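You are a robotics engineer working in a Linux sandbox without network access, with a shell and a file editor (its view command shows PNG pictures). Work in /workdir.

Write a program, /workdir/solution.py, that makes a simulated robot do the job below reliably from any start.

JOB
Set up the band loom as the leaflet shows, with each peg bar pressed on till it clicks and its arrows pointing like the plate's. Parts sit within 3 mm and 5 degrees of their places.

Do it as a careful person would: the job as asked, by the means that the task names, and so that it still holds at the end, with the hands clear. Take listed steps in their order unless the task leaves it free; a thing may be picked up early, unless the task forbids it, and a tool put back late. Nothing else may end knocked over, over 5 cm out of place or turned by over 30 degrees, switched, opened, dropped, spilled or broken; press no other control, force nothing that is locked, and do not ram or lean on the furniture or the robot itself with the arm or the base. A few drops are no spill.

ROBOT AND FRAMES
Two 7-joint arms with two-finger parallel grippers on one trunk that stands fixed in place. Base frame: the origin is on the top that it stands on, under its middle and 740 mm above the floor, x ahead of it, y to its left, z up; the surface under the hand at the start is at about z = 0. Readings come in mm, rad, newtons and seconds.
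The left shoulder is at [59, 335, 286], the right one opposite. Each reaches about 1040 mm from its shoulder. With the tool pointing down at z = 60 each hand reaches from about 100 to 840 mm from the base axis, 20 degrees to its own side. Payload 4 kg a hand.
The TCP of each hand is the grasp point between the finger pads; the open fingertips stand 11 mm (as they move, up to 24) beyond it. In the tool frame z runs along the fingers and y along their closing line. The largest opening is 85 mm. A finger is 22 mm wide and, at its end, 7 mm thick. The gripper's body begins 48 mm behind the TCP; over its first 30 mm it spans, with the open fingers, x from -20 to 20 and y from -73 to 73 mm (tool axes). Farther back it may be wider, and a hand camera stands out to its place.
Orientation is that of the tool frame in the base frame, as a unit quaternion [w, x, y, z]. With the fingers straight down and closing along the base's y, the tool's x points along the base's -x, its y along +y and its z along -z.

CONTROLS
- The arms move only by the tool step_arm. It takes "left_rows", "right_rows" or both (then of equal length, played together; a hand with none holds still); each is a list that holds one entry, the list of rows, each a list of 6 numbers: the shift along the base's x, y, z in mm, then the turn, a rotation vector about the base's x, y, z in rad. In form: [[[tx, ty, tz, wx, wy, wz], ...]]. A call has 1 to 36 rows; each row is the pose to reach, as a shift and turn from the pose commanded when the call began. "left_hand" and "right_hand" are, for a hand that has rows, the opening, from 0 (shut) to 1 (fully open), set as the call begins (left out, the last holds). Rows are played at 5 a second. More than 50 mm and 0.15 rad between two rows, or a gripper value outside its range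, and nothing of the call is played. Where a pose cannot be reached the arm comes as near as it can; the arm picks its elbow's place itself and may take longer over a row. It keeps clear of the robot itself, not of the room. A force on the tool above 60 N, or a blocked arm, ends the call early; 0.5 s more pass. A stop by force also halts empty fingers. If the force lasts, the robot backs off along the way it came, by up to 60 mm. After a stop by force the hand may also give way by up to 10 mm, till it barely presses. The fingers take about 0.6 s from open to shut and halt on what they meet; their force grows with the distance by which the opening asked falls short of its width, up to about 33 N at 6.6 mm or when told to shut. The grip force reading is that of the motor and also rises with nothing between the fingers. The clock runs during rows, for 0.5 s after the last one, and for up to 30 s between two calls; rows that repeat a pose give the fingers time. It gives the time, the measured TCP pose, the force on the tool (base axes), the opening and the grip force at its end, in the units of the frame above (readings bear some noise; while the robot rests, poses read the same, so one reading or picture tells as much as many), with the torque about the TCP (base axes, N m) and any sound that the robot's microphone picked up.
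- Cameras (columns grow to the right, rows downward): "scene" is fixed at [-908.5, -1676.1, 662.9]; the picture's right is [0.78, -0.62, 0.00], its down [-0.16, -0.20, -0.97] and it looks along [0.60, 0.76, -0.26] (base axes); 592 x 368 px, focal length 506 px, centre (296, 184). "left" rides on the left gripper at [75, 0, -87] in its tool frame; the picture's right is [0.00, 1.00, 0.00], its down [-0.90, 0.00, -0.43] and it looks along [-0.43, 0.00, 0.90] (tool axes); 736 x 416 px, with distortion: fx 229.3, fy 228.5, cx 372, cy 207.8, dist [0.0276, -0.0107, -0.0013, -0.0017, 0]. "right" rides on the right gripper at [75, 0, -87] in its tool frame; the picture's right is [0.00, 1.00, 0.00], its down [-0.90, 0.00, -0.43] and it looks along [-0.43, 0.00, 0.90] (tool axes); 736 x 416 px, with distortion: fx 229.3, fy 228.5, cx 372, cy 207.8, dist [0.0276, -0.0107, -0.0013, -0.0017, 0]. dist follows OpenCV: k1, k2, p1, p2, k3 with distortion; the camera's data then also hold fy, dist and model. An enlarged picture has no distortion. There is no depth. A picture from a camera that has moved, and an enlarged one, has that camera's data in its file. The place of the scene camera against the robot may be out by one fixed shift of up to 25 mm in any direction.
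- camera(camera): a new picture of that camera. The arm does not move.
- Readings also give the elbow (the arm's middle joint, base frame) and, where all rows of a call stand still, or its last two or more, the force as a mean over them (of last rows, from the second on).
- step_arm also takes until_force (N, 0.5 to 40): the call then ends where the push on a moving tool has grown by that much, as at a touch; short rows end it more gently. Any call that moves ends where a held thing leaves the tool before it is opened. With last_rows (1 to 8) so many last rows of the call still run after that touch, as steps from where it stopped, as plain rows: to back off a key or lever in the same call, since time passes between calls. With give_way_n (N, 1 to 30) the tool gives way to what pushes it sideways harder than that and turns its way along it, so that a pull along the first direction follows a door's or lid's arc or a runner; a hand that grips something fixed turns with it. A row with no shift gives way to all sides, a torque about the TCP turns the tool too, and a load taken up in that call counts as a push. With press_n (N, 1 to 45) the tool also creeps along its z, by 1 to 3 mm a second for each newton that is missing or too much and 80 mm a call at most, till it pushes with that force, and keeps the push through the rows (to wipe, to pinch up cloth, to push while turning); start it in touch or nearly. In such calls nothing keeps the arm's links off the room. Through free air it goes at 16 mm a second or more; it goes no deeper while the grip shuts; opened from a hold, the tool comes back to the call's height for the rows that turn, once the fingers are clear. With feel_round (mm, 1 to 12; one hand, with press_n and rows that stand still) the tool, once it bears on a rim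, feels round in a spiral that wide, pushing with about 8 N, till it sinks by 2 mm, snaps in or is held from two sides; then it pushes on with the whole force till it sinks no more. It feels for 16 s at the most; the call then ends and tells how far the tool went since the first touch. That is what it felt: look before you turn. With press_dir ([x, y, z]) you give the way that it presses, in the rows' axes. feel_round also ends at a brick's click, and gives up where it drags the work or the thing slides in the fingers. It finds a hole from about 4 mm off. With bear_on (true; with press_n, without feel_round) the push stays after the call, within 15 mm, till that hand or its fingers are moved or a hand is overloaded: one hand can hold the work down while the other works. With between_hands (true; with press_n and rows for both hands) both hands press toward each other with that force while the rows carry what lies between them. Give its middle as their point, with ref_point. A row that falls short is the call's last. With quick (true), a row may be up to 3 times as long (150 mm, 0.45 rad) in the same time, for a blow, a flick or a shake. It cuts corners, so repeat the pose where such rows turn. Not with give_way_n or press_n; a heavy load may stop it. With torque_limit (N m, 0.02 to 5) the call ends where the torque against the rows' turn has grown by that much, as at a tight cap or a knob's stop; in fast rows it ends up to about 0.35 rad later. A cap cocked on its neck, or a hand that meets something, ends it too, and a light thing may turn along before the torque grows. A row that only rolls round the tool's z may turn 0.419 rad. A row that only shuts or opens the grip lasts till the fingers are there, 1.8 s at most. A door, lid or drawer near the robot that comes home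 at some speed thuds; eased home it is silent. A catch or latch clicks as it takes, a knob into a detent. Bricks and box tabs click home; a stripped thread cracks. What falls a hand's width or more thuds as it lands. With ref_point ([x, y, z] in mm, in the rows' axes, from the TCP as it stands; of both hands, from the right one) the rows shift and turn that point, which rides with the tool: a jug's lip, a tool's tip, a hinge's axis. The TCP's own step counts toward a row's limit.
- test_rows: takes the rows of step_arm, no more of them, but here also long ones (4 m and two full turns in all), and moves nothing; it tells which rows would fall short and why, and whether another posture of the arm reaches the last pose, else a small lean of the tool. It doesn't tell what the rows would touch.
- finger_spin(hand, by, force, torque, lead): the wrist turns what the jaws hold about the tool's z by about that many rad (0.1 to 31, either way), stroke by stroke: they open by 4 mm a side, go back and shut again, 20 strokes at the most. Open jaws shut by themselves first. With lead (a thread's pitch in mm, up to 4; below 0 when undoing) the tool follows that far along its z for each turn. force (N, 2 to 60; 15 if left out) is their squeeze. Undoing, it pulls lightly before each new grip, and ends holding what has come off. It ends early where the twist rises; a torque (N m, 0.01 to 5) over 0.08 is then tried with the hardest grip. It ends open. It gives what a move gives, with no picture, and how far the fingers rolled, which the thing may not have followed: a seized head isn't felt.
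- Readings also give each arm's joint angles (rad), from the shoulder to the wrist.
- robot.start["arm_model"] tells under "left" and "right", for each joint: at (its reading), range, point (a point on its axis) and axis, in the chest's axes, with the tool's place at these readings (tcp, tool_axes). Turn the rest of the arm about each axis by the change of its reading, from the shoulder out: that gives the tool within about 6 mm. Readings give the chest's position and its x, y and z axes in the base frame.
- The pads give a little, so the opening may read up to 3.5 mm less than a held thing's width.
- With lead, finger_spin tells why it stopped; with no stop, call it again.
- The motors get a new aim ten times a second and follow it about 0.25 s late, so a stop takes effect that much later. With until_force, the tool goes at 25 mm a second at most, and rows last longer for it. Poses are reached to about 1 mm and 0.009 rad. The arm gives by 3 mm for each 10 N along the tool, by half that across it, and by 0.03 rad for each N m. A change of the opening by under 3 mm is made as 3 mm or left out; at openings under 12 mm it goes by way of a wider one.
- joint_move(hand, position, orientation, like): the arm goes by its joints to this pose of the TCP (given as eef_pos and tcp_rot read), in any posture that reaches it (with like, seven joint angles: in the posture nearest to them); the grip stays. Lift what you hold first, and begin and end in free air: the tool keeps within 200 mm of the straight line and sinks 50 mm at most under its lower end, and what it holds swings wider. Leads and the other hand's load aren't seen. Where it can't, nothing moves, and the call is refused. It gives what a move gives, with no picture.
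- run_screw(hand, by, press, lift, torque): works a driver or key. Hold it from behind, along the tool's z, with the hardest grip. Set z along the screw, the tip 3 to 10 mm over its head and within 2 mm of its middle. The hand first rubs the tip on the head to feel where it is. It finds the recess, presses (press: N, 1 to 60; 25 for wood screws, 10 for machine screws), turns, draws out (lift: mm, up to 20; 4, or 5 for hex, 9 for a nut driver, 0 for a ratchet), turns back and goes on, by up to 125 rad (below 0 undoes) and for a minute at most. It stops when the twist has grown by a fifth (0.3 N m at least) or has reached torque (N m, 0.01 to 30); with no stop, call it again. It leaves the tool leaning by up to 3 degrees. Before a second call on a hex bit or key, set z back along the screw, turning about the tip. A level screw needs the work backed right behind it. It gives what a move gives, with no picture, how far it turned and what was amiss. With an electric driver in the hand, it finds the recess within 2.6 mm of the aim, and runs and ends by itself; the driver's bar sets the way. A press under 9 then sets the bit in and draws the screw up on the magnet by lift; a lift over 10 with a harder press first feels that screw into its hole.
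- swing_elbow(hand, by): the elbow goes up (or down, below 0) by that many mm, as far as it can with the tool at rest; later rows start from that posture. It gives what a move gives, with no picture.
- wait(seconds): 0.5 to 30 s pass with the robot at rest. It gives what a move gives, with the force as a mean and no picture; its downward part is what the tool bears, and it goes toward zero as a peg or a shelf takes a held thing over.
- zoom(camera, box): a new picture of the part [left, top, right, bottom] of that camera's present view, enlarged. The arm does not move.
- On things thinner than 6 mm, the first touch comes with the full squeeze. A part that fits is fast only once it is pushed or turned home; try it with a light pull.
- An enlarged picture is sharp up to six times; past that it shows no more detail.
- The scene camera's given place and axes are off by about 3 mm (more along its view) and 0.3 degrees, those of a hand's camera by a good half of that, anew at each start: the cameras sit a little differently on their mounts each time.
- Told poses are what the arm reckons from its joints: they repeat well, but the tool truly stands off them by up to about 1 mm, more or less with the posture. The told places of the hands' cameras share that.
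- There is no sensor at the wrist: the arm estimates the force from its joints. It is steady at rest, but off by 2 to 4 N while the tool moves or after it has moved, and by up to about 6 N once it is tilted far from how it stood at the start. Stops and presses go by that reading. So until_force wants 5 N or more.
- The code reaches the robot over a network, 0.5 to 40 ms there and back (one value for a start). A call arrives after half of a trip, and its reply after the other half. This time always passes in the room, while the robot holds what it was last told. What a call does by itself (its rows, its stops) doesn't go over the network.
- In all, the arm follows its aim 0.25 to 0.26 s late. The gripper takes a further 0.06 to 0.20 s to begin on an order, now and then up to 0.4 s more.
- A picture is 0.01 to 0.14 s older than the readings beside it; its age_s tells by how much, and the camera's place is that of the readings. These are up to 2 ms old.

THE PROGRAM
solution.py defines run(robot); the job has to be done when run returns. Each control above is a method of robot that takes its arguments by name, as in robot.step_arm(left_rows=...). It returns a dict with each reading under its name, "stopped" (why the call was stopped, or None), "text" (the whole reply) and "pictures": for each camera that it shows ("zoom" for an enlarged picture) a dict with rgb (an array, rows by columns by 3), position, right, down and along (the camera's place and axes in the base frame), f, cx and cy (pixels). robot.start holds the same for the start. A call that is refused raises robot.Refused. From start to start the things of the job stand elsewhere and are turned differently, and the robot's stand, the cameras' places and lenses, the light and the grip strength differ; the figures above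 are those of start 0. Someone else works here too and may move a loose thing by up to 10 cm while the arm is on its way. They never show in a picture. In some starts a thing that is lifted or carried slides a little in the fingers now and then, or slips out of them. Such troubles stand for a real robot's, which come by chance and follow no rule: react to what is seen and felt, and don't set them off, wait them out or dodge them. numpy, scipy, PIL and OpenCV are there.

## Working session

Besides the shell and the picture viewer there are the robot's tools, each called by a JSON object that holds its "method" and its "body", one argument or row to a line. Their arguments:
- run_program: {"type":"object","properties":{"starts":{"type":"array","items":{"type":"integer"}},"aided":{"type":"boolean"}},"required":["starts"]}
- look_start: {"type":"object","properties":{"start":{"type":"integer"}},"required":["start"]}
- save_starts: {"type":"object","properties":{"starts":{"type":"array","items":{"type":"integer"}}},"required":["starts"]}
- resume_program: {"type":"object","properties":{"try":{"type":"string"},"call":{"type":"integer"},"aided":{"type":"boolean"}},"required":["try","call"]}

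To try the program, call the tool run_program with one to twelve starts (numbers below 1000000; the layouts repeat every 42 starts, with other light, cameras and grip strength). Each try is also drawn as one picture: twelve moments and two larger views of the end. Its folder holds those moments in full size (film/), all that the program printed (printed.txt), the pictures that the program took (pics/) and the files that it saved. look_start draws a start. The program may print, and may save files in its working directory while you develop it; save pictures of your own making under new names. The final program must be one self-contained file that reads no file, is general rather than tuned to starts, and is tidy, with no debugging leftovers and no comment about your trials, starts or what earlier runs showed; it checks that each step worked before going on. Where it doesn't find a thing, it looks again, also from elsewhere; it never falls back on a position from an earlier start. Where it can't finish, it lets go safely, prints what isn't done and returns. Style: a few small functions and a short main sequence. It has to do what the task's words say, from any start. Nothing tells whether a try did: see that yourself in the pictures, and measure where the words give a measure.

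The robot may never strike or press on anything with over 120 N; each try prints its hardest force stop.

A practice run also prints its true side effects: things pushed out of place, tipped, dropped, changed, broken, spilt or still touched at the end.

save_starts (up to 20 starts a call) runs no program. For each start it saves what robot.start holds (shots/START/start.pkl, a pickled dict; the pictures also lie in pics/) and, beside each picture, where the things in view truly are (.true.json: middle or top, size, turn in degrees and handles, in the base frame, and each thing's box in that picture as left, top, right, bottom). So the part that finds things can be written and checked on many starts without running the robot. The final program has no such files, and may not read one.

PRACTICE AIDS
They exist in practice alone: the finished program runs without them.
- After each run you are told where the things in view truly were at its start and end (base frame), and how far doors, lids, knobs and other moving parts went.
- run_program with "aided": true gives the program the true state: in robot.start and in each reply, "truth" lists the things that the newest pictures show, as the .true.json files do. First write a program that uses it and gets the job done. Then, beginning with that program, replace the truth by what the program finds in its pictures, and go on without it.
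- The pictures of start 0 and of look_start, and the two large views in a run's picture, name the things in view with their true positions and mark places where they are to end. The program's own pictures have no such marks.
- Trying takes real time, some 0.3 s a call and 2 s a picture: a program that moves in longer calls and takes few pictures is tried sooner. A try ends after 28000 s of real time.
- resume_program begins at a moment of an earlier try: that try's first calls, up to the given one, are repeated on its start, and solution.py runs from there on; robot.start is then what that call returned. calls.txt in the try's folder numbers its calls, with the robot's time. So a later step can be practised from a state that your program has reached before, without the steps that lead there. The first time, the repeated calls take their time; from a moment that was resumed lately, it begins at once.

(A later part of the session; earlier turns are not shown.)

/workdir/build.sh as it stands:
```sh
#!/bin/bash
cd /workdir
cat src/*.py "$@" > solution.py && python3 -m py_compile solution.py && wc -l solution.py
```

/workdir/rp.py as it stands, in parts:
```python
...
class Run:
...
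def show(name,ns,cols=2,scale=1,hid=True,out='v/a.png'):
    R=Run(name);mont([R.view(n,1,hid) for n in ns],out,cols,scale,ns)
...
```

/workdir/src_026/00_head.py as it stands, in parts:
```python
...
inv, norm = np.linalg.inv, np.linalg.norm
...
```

```bash
cd /workdir && grep '^!!\|^==\|^identify_askew\|^survey' runs/029_start55/log.txt | cut -c1-150 | grep -v "FLIP green\|FLIP purple" | head -40;  n=$(grep -n "does not go in" runs/029_start55/log.txt | cut -d: -f1); sed -n "$((n-44)),$((n))p" runs/029_start55/log.txt | grep -v "^        err" | cut -c1-200 | head -18
```

```text
!! SEARCH {'green': 1} [361. 172.  -0.]
identify_askew ('!!', 'green', array([441.94, 226.31,   8.6 ,  85.87,   0.22,   2.5 ]), np.float64(0.92)) cpu1.9
!! SEARCH end {}
survey (array([361.05, 171.96,  -0.  , -94.29,  -0.  ,   0.  ]), {}, 19, np.float64(700.0), None) cpu13.7
== FLIP pink left [ 95. 182.   8.  12.  -0.  90.] -> [180. 172.   0. -60.   0.  -0.] tool [ 98. 169.  18. -78.  20. 180.] cost6.3 filled 1 cpu15
== SEAT pink right [180. 172.   0. -60.   0.  -0.] -> [438. 166.   8. -94.  -0.   0.] tool [ 180.  172.   28.  120.   -0. -180.] cost1.4 filled 1 cpu1
!! SETBACK the part does not go in ['make_move', 'make_move', 'seat', 'check']
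== SEAT pink right [182. 172.  -0. -60.   0.   0.] -> [438. 171.   8. -94.   0.   0.] tool [ 182.  172.   28.  -60.    0. -180.] cost2.6 filled 1 cpu1
!! SETBACK stopped in row 6 (right hand): the held thing left the tool ['make_move', 'make_move', 'take', 'check']
!! SEARCH {'pink': 1} [182. 172.  88.]
!! SEARCH end {}
== FLIP pink left [ 244. -276.    8. -172.    0.   90.] -> [ 280.    2.    0. -150.   -0.   -0.] tool [ 243. -264.   18.  -82.  -20.  180.] cost5.4 fi
== SEAT pink left [ 280.    2.    0. -150.   -0.   -0.] -> [436. 172.   8. -94.   0.   0.] tool [ 280.    2.   28. -150.   -0.  180.] cost1.5 filled 1
== SEAT green left [ 280.    1.    0. -150.   -0.   -0.] -> [432. 112.   8. -94.   0.   0.] tool [ 280.    1.   28. -150.   -0.  180.] cost1.4 filled 
== SEAT purple left [405. 402.   0. -60.   0.   0.] -> [407. 234.   8. -94.   0.   0.] tool [ 405.  402.   28.  -60.    0. -180.] cost1.1 filled 3 cpu
== SEAT purple left [404. 402.  -0. 122.   0.   0.] -> [407. 234.   8. -94.   0.   0.] tool [404. 402.  28. -58.  -0. 180.] cost1.6 filled 3 cpu22
== SEAT purple left [ 280.    2.    0. -150.   -0.   -0.] -> [403. 174.   8. -94.   0.   0.] tool [ 280.    2.   28. -150.   -0.  180.] cost1.3 filled
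== SEAT purple left [405. 427.   0. -60.   0.  -0.] -> [399. 114.   8. -94.   0.   0.] tool [405. 427.  28. -60.   0. 180.] cost1.5 filled 5 cpu25
== SHIFT pink left [181. 171.  -0. -60.   0.   0.] -> [ 205.   77.    0. -120.    0.    0.] tool [186. 162.  29. -60.  26. 180.] cost3.9 filled 6 cpu2
== SEAT pink left [ 205.   77.    0. -120.    0.    0.] -> [375. 236.   8. -94.   0.   0.] tool [ 205.   77.   28. -120.    0. -180.] cost1.4 filled 6
== SEAT green left [ 380.  402.    0. -150.    0.   -0.] -> [371. 176.   8. -94.   0.   0.] tool [ 380.  402.   28.   30.   -0. -180.] cost1.6 filled 
== SHIFT pink left [ 299.  434.   26. -164.    0. -180.] -> [ 355.  427.   26. -164.    0. -180.] tool [304. 436.  30.  16.  13. 180.] cost10.5 filled
== SHIFT pink left [ 355.  427.   26. -164.    0. -180.] -> [ 414.  412.    8. -150.    0.   90.] tool [353. 435.  19. 106.  30. 180.] cost6.8 filled 
== FLIP pink left [ 414.  412.    8. -150.    0.   90.] -> [380. 477.   0. -90.   0.   0.] tool [408. 422.  19. 120.  30. 180.] cost5.5 filled 8 cpu36
== SEAT pink left [380. 477.   0. -90.   0.   0.] -> [366. 116.   8. -94.   0.   0.] tool [380. 477.  28.  90.   0. 180.] cost1.7 filled 8 cpu37
== SEAT purple left [405. 402.   0. -30.  -0.  -0.] -> [341. 238.   8. -94.   0.   0.] tool [405. 402.  28. -30.  -0. 180.] cost1.4 filled 9 cpu38
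== SEAT purple right [205. 202.   0. -30.   0.  -0.] -> [338. 178.   8. -94.   0.   0.] tool [ 205.  202.   28.  150.   -0. -180.] cost1.4 filled 10 c
== SHIFT purple right [125.  71.   8. -37.  -0.  90.] -> [217. 206.   8. -67.  -0.  90.] tool [120.  64.  23.  53.  13. 180.] cost5.3 filled 11 cpu44
== SEAT purple right [ 205.  201.    0. -120.    0.   -0.] -> [335. 117.   8. -94.   0.   0.] tool [ 205.  201.   28.   60.   -0. -180.] cost1.1 fille
== SEAT green right [ 430. -149.    0. -150.   -0.    0.] -> [311. 239.   8. -94.   0.   0.] tool [ 430. -149.   28.   30.    0.  180.] cost2.3 filled
== SHIFT pink right [ 559. -128.    8.   92.   -0.   90.] -> [ 392. -151.    8.   92.   -0.   90.] tool [ 571. -127.   26.  -88.    0.  180.] cost6.9 
== FLIP pink right [ 392. -151.    8.   92.   -0.   90.] -> [ 355. -150.    0. -120.   -0.    0.] tool [ 405. -150.   19.    2.   30.  180.] cost4.6 f
== SEAT pink right [ 355. -150.    0. -120.   -0.    0.] -> [306. 178.   8. -94.   0.   0.] tool [ 355. -150.   28.   60.    0.  180.] cost1.7 filled 
== SHIFT green right [ 112.  236.    8. -131.    0.   90.] -> [ 215.   91.    8. -131.    0.   90.] tool [110. 238.  28. -41.  26. 180.] cost6.7 fille
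== SEAT green right [ 205.  125.    0. -120.   -0.   -0.] -> [302. 118.   8. -94.   0.   0.] tool [ 205.  125.   28.   60.    0. -180.] cost1.7 filled
== SEAT orange right [335. -65.   0. 174.  -0.  -0.] -> [280. 233.  12. -94.   0.   0.] tool [ 335.  -65.   27.   -6.    0. -180.] cost1.7 filled 15 c
== SEAT blue right [ 235. -129.   -0.   96.   -0.    0.] -> [361.  27.   0.  86.   0.   0.] tool [ 235. -129.   31.   96.   -0. -180.] cost2.0 filled 
== SEAT yellow left [502. 465.   0. -38.  -0.   0.] -> [381. 319.   0. -94.   0.   0.] tool [ 502.  465.   31.  -38.   -0. -180.] cost1.3 filled 17 cp
   pic 65 err [0.7  0.14 0.43] [-0.05  0.1   0.04]
   note 65 [('pink', [182.0, 172.0], 0.96, [2.0, 0.1])] 
  #66 t181.5 step_ r n4  [182.  171.5  42.7] F [0.6 2.3 0.6] w 30.4 0.1  
  #67 t182.6 step_ r n3 {'until_force': 10} [182.4 171.4  28.1] F [-1.   2.8  1.9] w 30.4 0.2  
  #68 t184.0 step_ r n2 {'right_hand': 0.0} [182.4 171.3  28. ] F [-0.9  2.8  1.8] w 16.1 37.9  
  #69 t185.8 step_ r n6  [182.3 171.7  88.3] F [-0.5  2.8 -2.5] w 16.1 37.8  
  #70 t187.6 step_ r n6  [438.3 166.4  96.3] F [-1.9  2.6 -1.5] w 16.1 37.7  
   pic 71 err [0.47 0.21 0.43] [-0.06  0.15  0.17]
   fit 71 plate d [ 0.29  1.6  -0.65 -0.15 -0.15  0.03] agr0.92
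  #72 t188.8 step_ r n3  [439.9 164.9  65.4] F [0.7 2.1 0.1] w 16.1 37.3  
   pic 73 err [ 0.56 -0.32  0.  ] [ 0.09  0.08 -0.11]
   fit 73 pink d [-0.55  0.09  0.   -0.    0.   -0.  ] agr0.91
sits_in_hand True cpu0.1
   pic 74 err [ 0.56 -0.32  0.  ] [ 0.08  0.09 -0.11]
   fit 74 plate d [ 0.26 -0.23 -0.24 -0.08 -0.09  0.  ] agr0.90
  #75 t190.1 step_ r n3  [439.5 164.7  54.4] F [ 0.4  1.9 -1.6] w 16.1 37.7  
  #76 t192.2 step_ r n7 {'until_force': 8} [439.8 165.3  38.3] F [-0.8  3.1  2.1] w 16.1 37.9 stopped in row 7 (right hand): TOUCH 
  #77 t193.7 step_ r n5 {'press_n': 30} [439.9 165.4  38. ] F [-8.2 -7.3 29.7] w 16.1 37.8  
```

```bash
cd /workdir && n=$(grep -n "does not go in" runs/029_start55/log.txt | cut -d: -f1); sed -n "$((n-24)),$((n+4))p" runs/029_start55/log.txt | cut -c1-330 | head -12; cat > t.py <<'E'
from rp import *
R=Run('029_start55')
for n in (71,74,86,87,88,89,90):
    if n in R.by:
        print(n,[(t['name'][:6],np.round(t['centre'],1).tolist(),round(t['yaw'],1)) for t in R.by[n]['truth'] or () if norm(np.array(t['centre'][:2])-(400,180))<80])
show('029_start55',[71,73,74],2,1)
E
python3 t.py; grep -h -B3 "feel_round" runs/02[4-8]*/log.txt | grep "press_n': 30" | cut -c1-130 | head -30
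```

```text
   pic 74 err [ 0.56 -0.32  0.  ] [ 0.08  0.09 -0.11]
   fit 74 plate d [ 0.26 -0.23 -0.24 -0.08 -0.09  0.  ] agr0.90
  #75 t190.1 step_ r n3  [439.5 164.7  54.4] F [ 0.4  1.9 -1.6] w 16.1 37.7  
        err [ 0.4  -0.13  0.64] [0.02 0.08 0.06] q [ 0.8  1.   0.2  1.1 -0.2  1.1 -0.5]
  #76 t192.2 step_ r n7 {'until_force': 8} [439.8 165.3  38.3] F [-0.8  3.1  2.1] w 16.1 37.9 stopped in row 7 (right hand): TOUCH 
        err [0.7  0.47 2.54] [0.02 0.08 0.06] q [ 0.8  1.   0.2  1.1 -0.2  1.  -0.5]
  #77 t193.7 step_ r n5 {'press_n': 30} [439.9 165.4  38. ] F [-8.2 -7.3 29.7] w 16.1 37.8  
        err [ 0.1  0.1 -0.3] [0. 0. 0.] q [ 0.8  1.   0.2  1.1 -0.2  1.  -0.5]
  #78 t202.6 step_ r n5 {'press_n': 38, 'feel_round': 3} [435.4 172.5  38.1] F [-5.5 -0.1  7.7] w 16.1 37.6  {'the right tool went since the first touch': [-4.6, 7.3, 0.2]}
        err [-4.5  7.1  0.1] [0.08 0.08 0.97] q [ 0.8  1.   0.2  1.1 -0.2  1.  -0.5]
  #79 t203.6 step_ r n2 {'right_hand': 0.0} [435.4 172.5  38.1] F [-5.3 -0.1  7.8] w 16.1 38.1  
        err [0. 0. 0.] [0. 0. 0.] q [ 0.8  1.   0.2  1.1 -0.2  1.  -0.5]
71 [('loom p', [362.0, 172.0, 11.0], -94.0), ('short ', [443.0, 226.0, 22.0], -94.0)]
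74 [('loom p', [362.0, 172.0, 11.0], -94.0), ('short ', [443.0, 226.0, 22.0], -94.0)]
87 [('loom p', [360.0, 177.0, 11.0], -94.0), ('short ', [440.0, 232.0, 22.0], -94.0)]
90 [('loom p', [360.0, 177.0, 11.0], -94.0), ('short ', [440.0, 232.0, 22.0], -94.0)]
  #428 t630.9 step_ l n5 {'press_n': 30} [337.9  -4.   42.6] F [-5.4  7.4 30.7] w 16.1 30.1  
  #184 t264.8 step_ r n5 {'press_n': 30} [333.3  51.2  43.3] F [-4.5 -9.2 31.1] w 16.0 36.2  
  #189 t265.1 step_ l n5 {'press_n': 30} [372.8 -99.5  42.2] F [-4.9  7.1 30. ] w 15.9 38.4  
  #103 t131.7 step_ l n5 {'press_n': 30} [452.4   1.6  44. ] F [-3.8  2.2 29.9] w 16.0 40.1  
  #135 t192.9 step_ r n5 {'press_n': 30} [451.   -9.2  45.7] F [-8.9 -7.8 30.5] w 15.9 43.0  
  #186 t261.3 step_ r n5 {'press_n': 30} [432.1 -57.6  42.5] F [-5.7 -5.7 30.4] w 16.0 34.2  
  #514 t748.7 step_ l n5 {'press_n': 30} [368.8 111.9  41.4] F [-6.5  2.4 30.3] w 15.6 38.2  
  #663 t961.0 step_ l n5 {'press_n': 30} [368.2 109.5  41.2] F [-6.6  1.9 28.6] w 15.6 38.3  
  #814 t1191.8 step_ l n5 {'press_n': 30} [368.9 112.6  45.1] F [-3.9  4.7 30.7] w 15.6 37.8  
  #1043 t1546.3 step_ l n5 {'press_n': 30} [368.5 111.5  44.7] F [-3.6  4.2 30.7] w 15.6 38.1  
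  #1105 t1641.9 step_ l n5 {'press_n': 30} [368.8 114.2  43.5] F [-5.3  4.  29.4] w 15.6 37.9  
  #1466 t2201.6 step_ l n5 {'press_n': 30} [368.  115.7  41.6] F [-4.5  5.6 30.2] w 15.6 37.7  
  #1607 t2451.8 step_ r n5 {'press_n': 30} [371.5 116.1  42.8] F [-5.6 -7.2 30.5] w 15.6 38.0  
  #1669 t2541.2 step_ r n5 {'press_n': 30} [370.8 119.3  35.3] F [-2.3 -2.6 25.5] w 15.6 38.1  {'heard': 'pop'}
  #1701 t2600.0 step_ r n5 {'press_n': 30} [347.2 237.8  40.4] F [ -5.6 -11.2  30. ] w 16.1 38.1  
  #404 t583.7 step_ r n5 {'press_n': 30} [338.2 113.6  42.4] F [-3.2 -5.5 30.2] w 16.1 38.1  
  #119 t154.7 step_ r n5 {'press_n': 30} [458.   -7.6  42.5] F [-6.4 -6.4 25.9] w 16.0 32.2  
  #271 t383.4 step_ r n5 {'press_n': 30} [395.2  54.   42. ] F [-7.4 -7.8 29.5] w 16.0 31.8  
  #303 t432.4 step_ r n5 {'press_n': 30} [392.2  -8.5  45.1] F [-7.4 -7.5 30.5] w 16.0 32.2  
  #123 t175.3 step_ r n5 {'press_n': 30} [452.6 252.4  42.3] F [ -8.9 -14.2  28.1] w 16.0 35.8  
  #184 t244.2 step_ r n5 {'press_n': 30} [435.4 -61.9  42.6] F [-8.6 -3.4 30.2] w 16.0 35.3  
  #124 t184.1 step_ r n5 {'press_n': 30} [468.3 144.7  40. ] F [ -8.3 -10.7  28.5] w 16.0 36.3  
```

View /workdir/v/a.png

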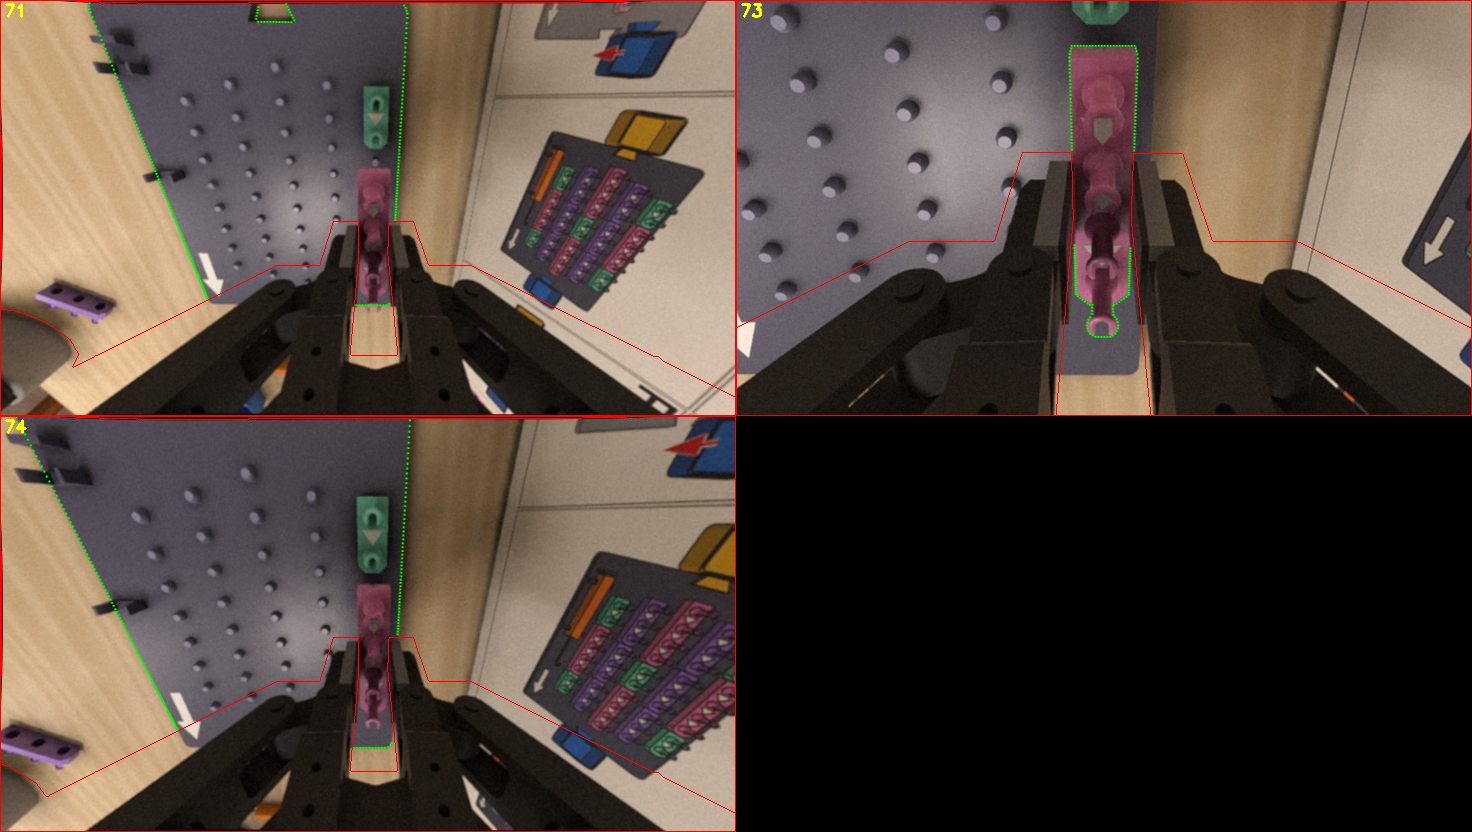

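```bash
cd /workdir && cat x_drop.py x_few.py
```

```text
_go_over=go_over;SEATS=[0];RND=[None]
def go_over(arms,table,choice,tools,opening,margin=1.5,but=None):
    arm=_go_over(arms,table,choice,tools,opening,margin,but)
    if RND[0] is None:RND[0]=np.random.default_rng(int(abs(table.plate[0,3]*1000)))
    if arm.load and margin==0:
        SEATS[0]+=1
        if SEATS[0]%4==3:
            d=np.r_[RND[0].uniform(-30,30,2),15]+np.r_[(table.plate[:2,3]-arm.aim[:2,3])*.4,0]
            arm.play([shifted(arm.aim,d)@pose(yaw=RND[0].uniform(-25,25))]);log('!! INJECT',arm.load.colour,len(table.filled),arm.tool[:3,3].round())
            arm.play([arm.aim],arm.opening+10);raise Setback('injected')
    return arm
LEAFLET[0]=[];LEAFLET[1]=[]
```

```bash
cd /workdir && ./build.sh x_log.py x_drop.py
```

```text
1868 solution.py
```

{"method": "run_program", "body": {
  "starts": [76,77,80,82,83,84],
  "aided": true
}}

```text
start 76: the program ran to its end; ended at 1536 s after 1026 calls; force stops 0; side effects: none; picture: runs/030_start76/film.png
truly, at the start (base frame, mm): loom plate middle [325.0, -100.0, 11.0], turned -90.0 degrees; band cup middle [342.0, 99.0, 13.0], turned 29.0 degrees; band cup middle [389.0, -286.0, 13.0], turned 50.0 degrees; band hook middle [160.0, -4.0, 7.0], turned 46.0 degrees; short peg bar middle [447.0, -391.0, 8.0], turned 30.0 degrees; long peg bar middle [89.0, -121.0, 8.0], turned 31.0 degrees; short peg bar middle [145.0, -457.0, 8.0], turned 22.0 degrees; medium peg bar middle [347.0, -417.0, 8.0], turned -80.0 degrees; medium peg bar middle [192.0, -278.0, 8.0], turned 161.0 degrees; medium peg bar middle [274.0, 262.0, 8.0], turned -94.0 degrees; long peg bar middle [271.0, -432.0, 8.0], turned 73.0 degrees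; short peg bar middle [567.0, -418.0, 8.0], turned -28.0 degrees; long peg bar middle [207.0, 176.0, 8.0], turned 177.0 degrees; medium peg bar middle [135.0, 317.0, 8.0], turned 86.0 degrees; medium peg bar middle [420.0, 209.0, 8.0], turned -63.0 degrees; medium peg bar middle [31.0, 125.0, 8.0], turned 117.0 degrees
truly, at the end (base frame, mm): loom plate middle [331.0, -108.0, 11.0], turned -88.0 degrees; band cup middle [340.0, 33.0, 13.0], turned 92.0 degrees; band cup middle [349.0, -250.0, 13.0], turned -89.0 degrees; band hook middle [250.0, -85.0, 19.0], turned -88.0 degrees; short peg bar middle [410.0, -166.0, 22.0], turned -88.0 degrees; long peg bar middle [408.0, -105.0, 23.0], turned -88.0 degrees; short peg bar middle [344.0, -108.0, 22.0], turned -87.0 degrees; medium peg bar middle [314.0, -169.0, 22.0], turned -88.0 degrees; medium peg bar middle [374.0, -47.0, 22.0], turned -88.0 degrees; medium peg bar middle [378.0, -167.0, 22.0], turned -88.0 degrees; long peg bar middle [346.0, -168.0, 22.0], turned -88.0 degrees; short peg bar middle [278.0, -50.0, 22.0], turned -88.0 degrees; long peg bar middle [342.0, -48.0, 22.0], turned -88.0 degrees; medium peg bar middle [312.0, -109.0, 22.0], turned -88.0 degrees; medium peg bar middle [376.0, -107.0, 22.0], turned -88.0 degrees; medium peg bar middle [310.0, -49.0, 22.0], turned -88.0 degrees
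Setback: stopped in row 4 (right hand): the held thing left the tool
Setback: injected
Setback: injected
Setback: stopped in row 4 (right hand): the held thing left the tool
Setback: injected
Setback: stopped in row 21 (right hand): the held thing left the tool
Setback: injected
Setback: injected
Setback: injected
solution.py:1725: UserWarning: Gimbal lock detected. Setting third angle to zero since it is not possible to uniquely determine all angles.
  make_move(arms, table, move)
Setback: the part is not where it was
The loom is set up.

start 77: the program ran to its end; ended at 1284 s after 892 calls; force stops 1, the hardest at 60 N; side effects: none; picture: runs/030_start77/film.png
truly, at the start (base frame, mm): loom plate middle [414.0, 133.0, 11.0], turned -86.0 degrees; band cup middle [308.0, 617.0, 13.0], turned -32.0 degrees; band cup middle [341.0, -79.0, 13.0], turned 31.0 degrees; band hook middle [254.0, 152.0, 7.0], turned -104.0 degrees; short peg bar middle [279.0, -213.0, 8.0], turned 112.0 degrees; long peg bar middle [95.0, 50.0, 8.0], turned 87.0 degrees; short peg bar middle [216.0, -161.0, 8.0], turned 6.0 degrees; medium peg bar middle [510.0, -225.0, 8.0], turned -17.0 degrees; medium peg bar middle [400.0, -191.0, 8.0], turned -8.0 degrees; medium peg bar middle [343.0, 321.0, 8.0], turned 112.0 degrees; long peg bar middle [230.0, -45.0, 8.0], turned -92.0 degrees; short peg bar middle [422.0, -59.0, 8.0], turned 165.0 degrees; long peg bar middle [527.0, 432.0, 8.0], turned -79.0 degrees; medium peg bar middle [265.0, 452.0, 8.0], turned 167.0 degrees; medium peg bar middle [184.0, 273.0, 8.0], turned -8.0 degrees; medium peg bar middle [382.0, 405.0, 8.0], turned -146.0 degrees
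truly, at the end (base frame, mm): loom plate middle [412.0, 136.0, 11.0], turned -86.0 degrees; band cup middle [415.0, 278.0, 13.0], turned 94.0 degrees; band cup middle [434.0, -4.0, 13.0], turned -86.0 degrees; band hook middle [330.0, 157.0, 19.0], turned -86.0 degrees; short peg bar middle [365.0, 73.0, 22.0], turned -86.0 degrees; long peg bar middle [429.0, 78.0, 22.0], turned -86.0 degrees; short peg bar middle [425.0, 137.0, 22.0], turned -86.0 degrees; medium peg bar middle [397.0, 75.0, 22.0], turned -86.0 degrees; medium peg bar middle [388.0, 195.0, 22.0], turned -86.0 degrees; medium peg bar middle [452.0, 199.0, 22.0], turned -86.0 degrees; long peg bar middle [488.0, 142.0, 22.0], turned -86.0 degrees; short peg bar middle [493.0, 82.0, 22.0], turned -86.0 degrees; long peg bar middle [420.0, 197.0, 22.0], turned -86.0 degrees; medium peg bar middle [393.0, 135.0, 22.0], turned -86.0 degrees; medium peg bar middle [457.0, 140.0, 22.0], turned -86.0 degrees; medium peg bar middle [461.0, 80.0, 22.0], turned -86.0 degrees
Setback: injected
Setback: injected
Setback: injected
Setback: stopped in row 4 (left hand): the held thing left the tool
Setback: stopped in row 1 (right hand): the force on the tool passed its limit at 60 N (the readings are from after the stop)
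Setback: injected
Setback: injected
Setback: injected
The loom is set up.

start 80: the program ran to its end; ended at 1381 s after 963 calls; force stops 0; side effects: none; picture: runs/030_start80/film.png
truly, at the start (base frame, mm): loom plate middle [397.0, -70.0, 11.0], turned -88.0 degrees; band cup middle [324.0, 170.0, 13.0], turned 16.0 degrees; band cup middle [248.0, -342.0, 13.0], turned -79.0 degrees; band hook middle [218.0, -108.0, 7.0], turned -99.0 degrees; short peg bar middle [434.0, -377.0, 8.0], turned -98.0 degrees; long peg bar middle [94.0, -144.0, 8.0], turned -87.0 degrees; short peg bar middle [478.0, -280.0, 8.0], turned 9.0 degrees; medium peg bar middle [595.0, -279.0, 8.0], turned 162.0 degrees; medium peg bar middle [254.0, -257.0, 8.0], turned 121.0 degrees; medium peg bar middle [455.0, 210.0, 8.0], turned -42.0 degrees; long peg bar middle [363.0, -304.0, 8.0], turned 140.0 degrees; short peg bar middle [299.0, -445.0, 8.0], turned -13.0 degrees; long peg bar middle [199.0, 286.0, 8.0], turned -53.0 degrees; medium peg bar middle [460.0, 339.0, 8.0], turned 23.0 degrees; medium peg bar middle [239.0, 9.0, 8.0], turned 162.0 degrees; medium peg bar middle [294.0, 312.0, 8.0], turned 118.0 degrees
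truly, at the end (base frame, mm): loom plate middle [389.0, -64.0, 11.0], turned -87.0 degrees; band cup middle [395.0, 78.0, 13.0], turned 93.0 degrees; band cup middle [410.0, -205.0, 13.0], turned -87.0 degrees; band hook middle [307.0, -43.0, 19.0], turned -87.0 degrees; short peg bar middle [335.0, -7.0, 22.0], turned -87.0 degrees; long peg bar middle [399.0, -3.0, 22.0], turned -87.0 degrees; short peg bar middle [402.0, -63.0, 22.0], turned -87.0 degrees; medium peg bar middle [373.0, -125.0, 22.0], turned -87.0 degrees; medium peg bar middle [434.0, -61.0, 22.0], turned -87.0 degrees; medium peg bar middle [437.0, -121.0, 22.0], turned -87.0 degrees; long peg bar middle [466.0, -60.0, 22.0], turned -87.0 degrees; short peg bar middle [341.0, -127.0, 22.0], turned -87.0 degrees; long peg bar middle [338.0, -67.0, 22.0], turned -87.0 degrees; medium peg bar middle [370.0, -65.0, 22.0], turned -87.0 degrees; medium peg bar middle [431.0, -2.0, 22.0], turned -87.0 degrees; medium peg bar middle [367.0, -5.0, 22.0], turned -87.0 degrees
Setback: injected
Setback: stopped in row 4 (right hand): the force on the tool changed by as much as was asked
Setback: injected
Setback: injected
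Setback: stopped in row 4 (left hand): the held thing left the tool
Setback: the part has slipped out
Setback: stopped (left hand): the held thing left the tool
Setback: injected
Setback: injected
Setback: injected
Setback: the part does not go in
The loom is set up.

start 82: the program ran to its end; ended at 1339 s after 911 calls; force stops 0; side effects: none; picture: runs/030_start82/film.png
truly, at the start (base frame, mm): loom plate middle [334.0, 64.0, 11.0], turned -55.0 degrees; band cup middle [435.0, 280.0, 13.0], turned -102.0 degrees; band cup middle [451.0, -188.0, 13.0], turned -171.0 degrees; band hook middle [131.0, 10.0, 7.0], turned 86.0 degrees; short peg bar middle [76.0, -42.0, 8.0], turned 94.0 degrees; long peg bar middle [577.0, -161.0, 8.0], turned 36.0 degrees; short peg bar middle [263.0, -302.0, 8.0], turned 156.0 degrees; medium peg bar middle [377.0, -139.0, 8.0], turned -90.0 degrees; medium peg bar middle [124.0, -114.0, 8.0], turned 108.0 degrees; medium peg bar middle [352.0, 577.0, 8.0], turned 162.0 degrees; long peg bar middle [159.0, -257.0, 8.0], turned -35.0 degrees; short peg bar middle [211.0, -137.0, 8.0], turned -41.0 degrees; long peg bar middle [497.0, 505.0, 8.0], turned -172.0 degrees; medium peg bar middle [135.0, 339.0, 8.0], turned 87.0 degrees; medium peg bar middle [332.0, 493.0, 8.0], turned 89.0 degrees; medium peg bar middle [240.0, 374.0, 8.0], turned 116.0 degrees
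truly, at the end (base frame, mm): loom plate middle [336.0, 64.0, 11.0], turned -53.0 degrees; band cup middle [262.0, 185.0, 13.0], turned 128.0 degrees; band cup middle [432.0, -43.0, 13.0], turned -53.0 degrees; band hook middle [256.0, 36.0, 19.0], turned -53.0 degrees; short peg bar middle [260.0, 82.0, 22.0], turned -53.0 degrees; long peg bar middle [398.0, 110.0, 22.0], turned -53.0 degrees; short peg bar middle [347.0, 71.0, 22.0], turned -53.0 degrees; medium peg bar middle [337.0, 139.0, 22.0], turned -54.0 degrees; medium peg bar middle [373.0, 91.0, 22.0], turned -53.0 degrees; medium peg bar middle [357.0, 4.0, 22.0], turned -53.0 degrees; long peg bar middle [295.0, 33.0, 22.0], turned -54.0 degrees; short peg bar middle [434.0, 61.0, 22.0], turned -53.0 degrees; long peg bar middle [383.0, 23.0, 22.0], turned -54.0 degrees; medium peg bar middle [285.0, 101.0, 22.0], turned -53.0 degrees; medium peg bar middle [321.0, 52.0, 22.0], turned -53.0 degrees; medium peg bar middle [408.0, 42.0, 22.0], turned -53.0 degrees
Setback: injected
Setback: injected
Setback: injected
Setback: injected
Setback: the grip missed
Setback: injected
Setback: the part is not where it was
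Setback: injected
solution.py:1725: UserWarning: Gimbal lock detected. Setting third angle to zero since it is not possible to uniquely determine all angles.
  make_move(arms, table, move)
The loom is set up.

start 83: the program ran to its end; ended at 1405 s after 926 calls; force stops 0; side effects: none; picture: runs/030_start83/film.png
truly, at the start (base frame, mm): loom plate middle [290.0, 47.0, 11.0], turned -89.0 degrees; band cup middle [4.0, 228.0, 13.0], turned -26.0 degrees; band cup middle [394.0, -193.0, 13.0], turned -2.0 degrees; band hook middle [149.0, 195.0, 7.0], turned 76.0 degrees; short peg bar middle [216.0, -130.0, 8.0], turned -164.0 degrees; long peg bar middle [89.0, -110.0, 8.0], turned 22.0 degrees; short peg bar middle [163.0, -186.0, 8.0], turned 7.0 degrees; medium peg bar middle [474.0, -150.0, 8.0], turned 17.0 degrees; medium peg bar middle [267.0, -190.0, 8.0], turned -156.0 degrees; medium peg bar middle [428.0, 366.0, 8.0], turned 99.0 degrees; long peg bar middle [451.0, -305.0, 8.0], turned 119.0 degrees; short peg bar middle [276.0, -288.0, 8.0], turned 164.0 degrees; long peg bar middle [236.0, 238.0, 8.0], turned 35.0 degrees; medium peg bar middle [531.0, 375.0, 8.0], turned -29.0 degrees; medium peg bar middle [400.0, 232.0, 8.0], turned 143.0 degrees; medium peg bar middle [329.0, 276.0, 8.0], turned -71.0 degrees
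truly, at the end (base frame, mm): loom plate middle [288.0, 49.0, 11.0], turned -89.0 degrees; band cup middle [299.0, 190.0, 13.0], turned 91.0 degrees; band cup middle [303.0, -94.0, 13.0], turned -90.0 degrees; band hook middle [207.0, 73.0, 19.0], turned -89.0 degrees; short peg bar middle [364.0, 110.0, 22.0], turned -89.0 degrees; long peg bar middle [300.0, 109.0, 22.0], turned -89.0 degrees; short peg bar middle [236.0, 108.0, 22.0], turned -89.0 degrees; medium peg bar middle [268.0, 108.0, 22.0], turned -89.0 degrees; medium peg bar middle [334.0, -11.0, 22.0], turned -89.0 degrees; medium peg bar middle [269.0, 48.0, 22.0], turned -89.0 degrees; long peg bar middle [302.0, -11.0, 22.0], turned -89.0 degrees; short peg bar middle [301.0, 49.0, 22.0], turned -89.0 degrees; long peg bar middle [365.0, 50.0, 22.0], turned -89.0 degrees; medium peg bar middle [270.0, -12.0, 22.0], turned -89.0 degrees; medium peg bar middle [332.0, 109.0, 22.0], turned -89.0 degrees; medium peg bar middle [333.0, 49.0, 22.0], turned -89.0 degrees
Setback: injected
Setback: injected
Setback: injected
Setback: injected
Setback: the part is not where it was
Setback: the part is not where it was
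Setback: injected
Setback: injected
The loom is set up.

start 84: the program ran to its end; ended at 1301 s after 876 calls; force stops 0; side effects: none; picture: runs/030_start84/film.png
truly, at the start (base frame, mm): loom plate middle [344.0, -35.0, 11.0], turned -99.0 degrees; band cup middle [124.0, 135.0, 13.0], turned -111.0 degrees; band cup middle [208.0, -369.0, 13.0], turned -110.0 degrees; short peg bar middle [591.0, -290.0, 8.0], turned -10.0 degrees; long peg bar middle [424.0, -303.0, 8.0], turned -92.0 degrees; short peg bar middle [291.0, -341.0, 8.0], turned -112.0 degrees; medium peg bar middle [363.0, -276.0, 8.0], turned -116.0 degrees; medium peg bar middle [202.0, 429.0, 8.0], turned -13.0 degrees; long peg bar middle [236.0, -241.0, 8.0], turned -99.0 degrees; short peg bar middle [484.0, -333.0, 8.0], turned -79.0 degrees; long peg bar middle [517.0, 372.0, 8.0], turned -104.0 degrees; medium peg bar middle [305.0, 355.0, 8.0], turned 77.0 degrees; medium peg bar middle [415.0, 374.0, 8.0], turned -77.0 degrees; medium peg bar middle [95.0, 11.0, 8.0], turned -97.0 degrees; short peg bar middle [418.0, 272.0, 8.0], turned 92.0 degrees; long peg bar middle [304.0, 276.0, 8.0], turned 165.0 degrees
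truly, at the end (base frame, mm): loom plate middle [340.0, -33.0, 11.0], turned -100.0 degrees; band cup middle [377.0, 104.0, 13.0], turned 80.0 degrees; band cup middle [329.0, -175.0, 13.0], turned -99.0 degrees; band hook middle [265.0, 6.0, 19.0], turned -100.0 degrees; short peg bar middle [280.0, -83.0, 22.0], turned -100.0 degrees; long peg bar middle [363.0, 24.0, 22.0], turned -100.0 degrees; short peg bar middle [406.0, -105.0, 22.0], turned -100.0 degrees; medium peg bar middle [384.0, -40.0, 22.0], turned -100.0 degrees; medium peg bar middle [394.0, 19.0, 22.0], turned -99.0 degrees; medium peg bar middle [311.0, -89.0, 22.0], turned -100.0 degrees; long peg bar middle [416.0, -45.0, 22.0], turned -100.0 degrees; short peg bar middle [300.0, 35.0, 22.0], turned -99.0 degrees; long peg bar middle [290.0, -24.0, 22.0], turned -100.0 degrees; medium peg bar middle [374.0, -99.0, 22.0], turned -100.0 degrees; medium peg bar middle [331.0, 30.0, 22.0], turned -99.0 degrees; medium peg bar middle [321.0, -29.0, 22.0], turned -100.0 degrees
Setback: injected
Setback: the grip missed
Setback: injected
Setback: injected
Setback: injected
Setback: injected
Setback: injected
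solution.py:1725: UserWarning: Gimbal lock detected. Setting third angle to zero since it is not possible to uniquely determine all angles.
  make_move(arms, table, move)
The loom is set up.
```

```bash
cd /workdir; python3 t_end.py 030 2>&1 | cut -c1-150; grep '^!!\|^==\|^identify_askew' runs/030_start76/log.txt | cut -c1-130 | head -24; grep -c "snap" runs/030_start*/log.txt; grep -c "'pop" runs/030_start*/log.txt
```

```text
030_start76 ('BAD', [(1, 'pink', array([0.3, 2. , 0. , 0. ]))]) seen15 ...DDS....S..F..S.FS..S.S...S.S.SDDDSF.D {'held thing left the to': 3, 'cted ':
030_start77 OK seen15 ...SD...SD...SSS....SD.S..S.DDDSD {'cted ': 6, 'held thing left the to': 1, 'force on the tool pass': 1} askew 8 feel 0 jm 8   c
030_start80 OK seen15 ..D.SSD...S...D.SSDF..S.S..S..SDDDDSDD {'cted ': 6, 'force on the tool chan': 1, 'held thing left the to': 1, 'part has slipped 
030_start82 OK seen15 ...SD...SD...S...S.SSDS.S.S.SDSDDDD.D {'cted ': 6, 'grip missed ': 1, 'part is not where it w': 1} askew 6 feel 1 jm 10   cpu75
030_start83 OK seen15 ...S.D...S....S...S.SF.S..SF.S.DDDSDD {'cted ': 6, 'part is not where it w': 2} askew 5 feel 1 jm 10   cpu74
030_start84 OK seen16 ...SDD...S....SD.S.S.SD...SDDSDDS. {'cted ': 6, 'grip missed ': 1} askew 5 feel 0 jm 14   cpu70
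!! SEARCH {'purple': 1} [326. -99.   0.]
!! SEARCH end {}
== FLIP green left [428. 119.   8. -55.   0.  90.] -> [ 255.   76.    0. -150.   -0.   -0.] tool [414. 109.  27.  35. -30. 180.] c
== SEAT green left [ 255.   76.    0. -150.   -0.   -0.] -> [403. -39.   8. -90.  -0.  -0.] tool [ 255.   76.   28.   30.    0. -1
== FLIP pink left [  82. -109.    8.   31.   -0.   90.] -> [ 155. -150.    0.  -90.    0.   -0.] tool [  88. -120.   17.  -59.   1
== SEAT pink left [ 155. -150.    0.  -90.    0.   -0.] -> [ 401. -100.    8.  -90.    0.    0.] tool [ 155. -150.   28.  -90.    
== FLIP green right [ 440. -380.    8. -150.   -0.  -90.] -> [ 405. -399.    0.  150.   -0.   -0.] tool [ 448. -395.   27.  120.  
== SEAT green right [ 405. -399.    0.  150.   -0.   -0.] -> [ 402. -159.    8.  -90.    0.    0.] tool [ 405. -399.   28.  -30.  
== SEAT green right [ 404. -401.   -0.  -31.   -0.   -0.] -> [ 402. -159.    8.  -90.    0.    0.] tool [ 404. -401.   28.  -31.  
!! SETBACK stopped in row 4 (right hand): the held thing left the tool ['make_move', 'make_move', 'seat', 'go_over', 'go_over', 't
!! SEARCH {'green': 1} [ 410. -355.   86.]
!! SEARCH end {}
== SEAT green right [ 402. -377.   -0.  -32.   -0.   -0.] -> [ 402. -159.    8.  -90.    0.    0.] tool [ 402. -377.   28.  148.  
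!! INJECT green 2 [ 347. -119.  111.]
!! SETBACK injected ['make_move', 'make_move', 'seat', 'go_over']
!! SEARCH {'green': 1} [ 401. -159.   97.]
identify_askew ('!!', 'green', array([ 360.62, -130.37,   20.02,   67.55,  -13.42,   95.55]), np.float64(0.91)) cpu1.3
!! SEARCH end {}
== SHIFT green left [ 361. -130.   20.   68.  -13.   96.] -> [ 172. -139.   13.   38.  -13.   96.] tool [ 353. -137.   33.  180.  
!! SEARCH {'green': 1} [ 180. -149.   12.]
!! SEARCH end {}
== FLIP green left [ 188. -148.    8.  156.   -0.  -90.] -> [ 280. -283.    0.  150.    0.    0.] tool [ 182. -161.   27. -114.   
== SEAT green left [ 280. -283.    0.  150.    0.    0.] -> [ 412. -165.    8.  -87.    0.    0.] tool [ 280. -283.   28.  150.   
== FLIP purple left [ 187. -290.    8.  160.   -0.   90.] -> [ 180. -158.    0.  -90.   -0.    0.] tool [ 192. -276.   24. -110.  
runs/030_start76/log.txt:15
runs/030_start77/log.txt:15
runs/030_start80/log.txt:15
runs/030_start82/log.txt:15
runs/030_start83/log.txt:15
runs/030_start84/log.txt:15
runs/030_start76/log.txt:1
runs/030_start77/log.txt:0
runs/030_start80/log.txt:0
runs/030_start82/log.txt:0
runs/030_start83/log.txt:0
runs/030_start84/log.txt:0
```

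```bash
cd /workdir && n=$(grep -n "SETBACK.*60 N" runs/030_start77/log.txt | cut -d: -f1); sed -n "$((n-34)),$((n))p" runs/030_start77/log.txt | grep -v "^        err\|^   pic" | cut -c1-210
```

```text
   note 421 [] 
  #423 t577.9 step_ l n4 {'left_hand': 1.0} [299.3 205.1 210.2] F [-1.1 -2.5  0. ] w 85.1 0.1  
   note 424 [] 
  #425 t580.2 step_ l n8 {'left_hand': 1.0} [391.9 258.6 210.5] F [ 0.7 -2.8 -0.1] w 85.1 0.0  
   note 426 [] 
  #427 t582.5 step_ l n4 {'left_hand': 1.0} [418.9 104.8 210.6] F [-1.  -1.5  0.3] w 85.1 0.0  
   note 428 [] 
identify_askew ('!!', 'pink', array([414.69, 131.7 ,  17.2 , 100.01,   1.08, -89.79]), np.float64(0.88)) cpu2.9
!! SEARCH end {}
next_move True cpu1.1
== SHIFT pink right [415. 132.  17. 100.   1. -90.] -> [190. 165.   9. 130.   1. -90.] tool [ 391.  127.   30. -170.  -13.  180.] cost3.3 filled 8 cpu38
  #429 t589.4 step_ l n11  [364.8 331.8 580.8] F [ 1.1 -1.  -1.8] w 85.1 0.1  
  #430 t593.7 step_ r n18 {'right_hand': 0.96} [397.4 128.7  89.2] F [ 0.1 -3.9 -1. ] w 82.1 0.1  
   fit 431 plate d [-0.03 -0.94  0.07 -0.06 -0.    0.06] agr0.86
  #432 t595.0 step_ r n4  [391.7 127.8  44.1] F [ 0.5 -0.4 -0.4] w 82.1 0.0  
  #433 t596.1 step_ r n3 {'until_force': 10} [389.5 127.4  29.4] F [ 1.9 -2.4 -0.2] w 82.1 0.1  
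  #434 t597.3 step_ r n2 {'right_hand': 0.0} [392.9 125.8  42.8] F [-0.4 -2.1  0.7] w 0.0 21.0 stopped in row 1 (right hand): the force on the tool passed its limit at 60 N (the readings are from after the stop
  #435 t598.8 step_ r n2 {'right_hand': 0.96} [392.2 126.1  40.2] F [ 0.6 -0.3 -1.3] w 82.5 0.1  {'stops so far': '1, the hardest at 60 N'}
  #436 t600.1 step_ r n4  [397.3 128.7  87.1] F [-1. -2.  0.] w 82.5 0.1  {'stops so far': '1, the hardest at 60 N'}
!! SETBACK stopped in row 1 (right hand): the force on the tool passed its limit at 60 N (the readings are from ['make_move', 'make_move', 'take', 'clasp', 'check']
```

```bash
cd /workdir && n=$(grep -n "'pop" runs/030_start76/log.txt | cut -d: -f1); sed -n "$((n-22)),$((n+10))p" runs/030_start76/log.txt | grep -v "^        err\|^   pic" | cut -c1-230; cat > t.py <<'E'
from rp import *
R=Run('030_start76');last=None
for r in R.D['shots']:
    t=[(np.round(t['centre']).tolist(),t.get('tilt')) for t in r['truth'] or () if t['name']=='long peg bar' and norm(np.array(t['centre'][:2])-(406,-103))<14]
    if t and (t[0][0][2],t[0][1])!=last:print(r['n'],t);last=(t[0][0][2],t[0][1])
E
python3 t.py
```

```text
  #166 t229.2 step_ r n4 {'right_hand': 1.0} [ 441.7 -115.5  151.1] F [-1.3 -0.4 -0.1] w 85.2 0.1  
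   note 167 [] 
  #168 t232.0 step_ r n10 {'right_hand': 1.0} [ 357.7 -262.9  211. ] F [-0.6  1.9  1.5] w 85.2 0.0  
   note 169 [] 
identify_askew ('!!', 'green', array([ 360.62, -130.37,   20.02,   67.55,  -13.42,   95.55]), np.float64(0.91)) cpu1.3
!! SEARCH end {}
next_move True cpu0.8
== SHIFT green left [ 361. -130.   20.   68.  -13.   96.] -> [ 172. -139.   13.   38.  -13.   96.] tool [ 353. -137.   33.  180.    0.  180.] cost2.0 filled 2 cpu15
  #170 t236.5 step_ r n9  [ 365.  -331.5  581.1] F [1.2 1.2 0.1] w 85.2 0.3  
  #171 t241.0 step_ l n19 {'left_hand': 0.55} [ 354.1 -137.    92.1] F [-2.1 -0.3  1.1] w 47.2 0.2  
   fit 172 plate d [ 0.44  0.47 -0.17  0.29 -0.06 -0.11] agr0.91
  #173 t242.4 step_ l n4  [ 354.2 -137.7   47.3] F [-1.7  1.4  0.2] w 47.2 0.0  
  #174 t243.7 step_ l n4 {'until_force': 10} [ 354.8 -137.2   32.4] F [-1.4  0.1  0.4] w 47.2 0.0  
  #175 t245.0 step_ l n2 {'left_hand': 0.0} [ 354.  -136.1   33.6] F [-2.4  2.1  4.3] w 11.2 37.8  {'heard': 'pop'}
  #176 t246.7 step_ l n6  [ 354.9 -137.6   93.3] F [-0.8  0.2 -0.2] w 9.2 38.2  
  #177 t248.3 step_ l n5  [ 162.7 -141.6   86.4] F [-0.2 -0.2  0. ] w 9.2 37.8  
  #178 t249.4 step_ l n3  [ 162.9 -141.1   54.1] F [-2.4 -0.5  0.5] w 9.2 37.9  
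  #179 t251.1 step_ l n6 {'until_force': 8} [ 163.1 -140.8   26.1] F [-1.2 -0.9  0.7] w 9.2 38.3  
  #180 t252.4 step_ l n2 {'left_hand': 0.55} [ 163.  -140.8   27.3] F [-2.  -0.1  0.7] w 46.8 0.1  
99 [([402.0, -100.0, 81.0], 0)]
101 [([402.0, -99.0, 50.0], 0)]
108 [([401.0, -99.0, 22.0], 0)]
183 [([409.0, -104.0, 23.0], 0)]
```

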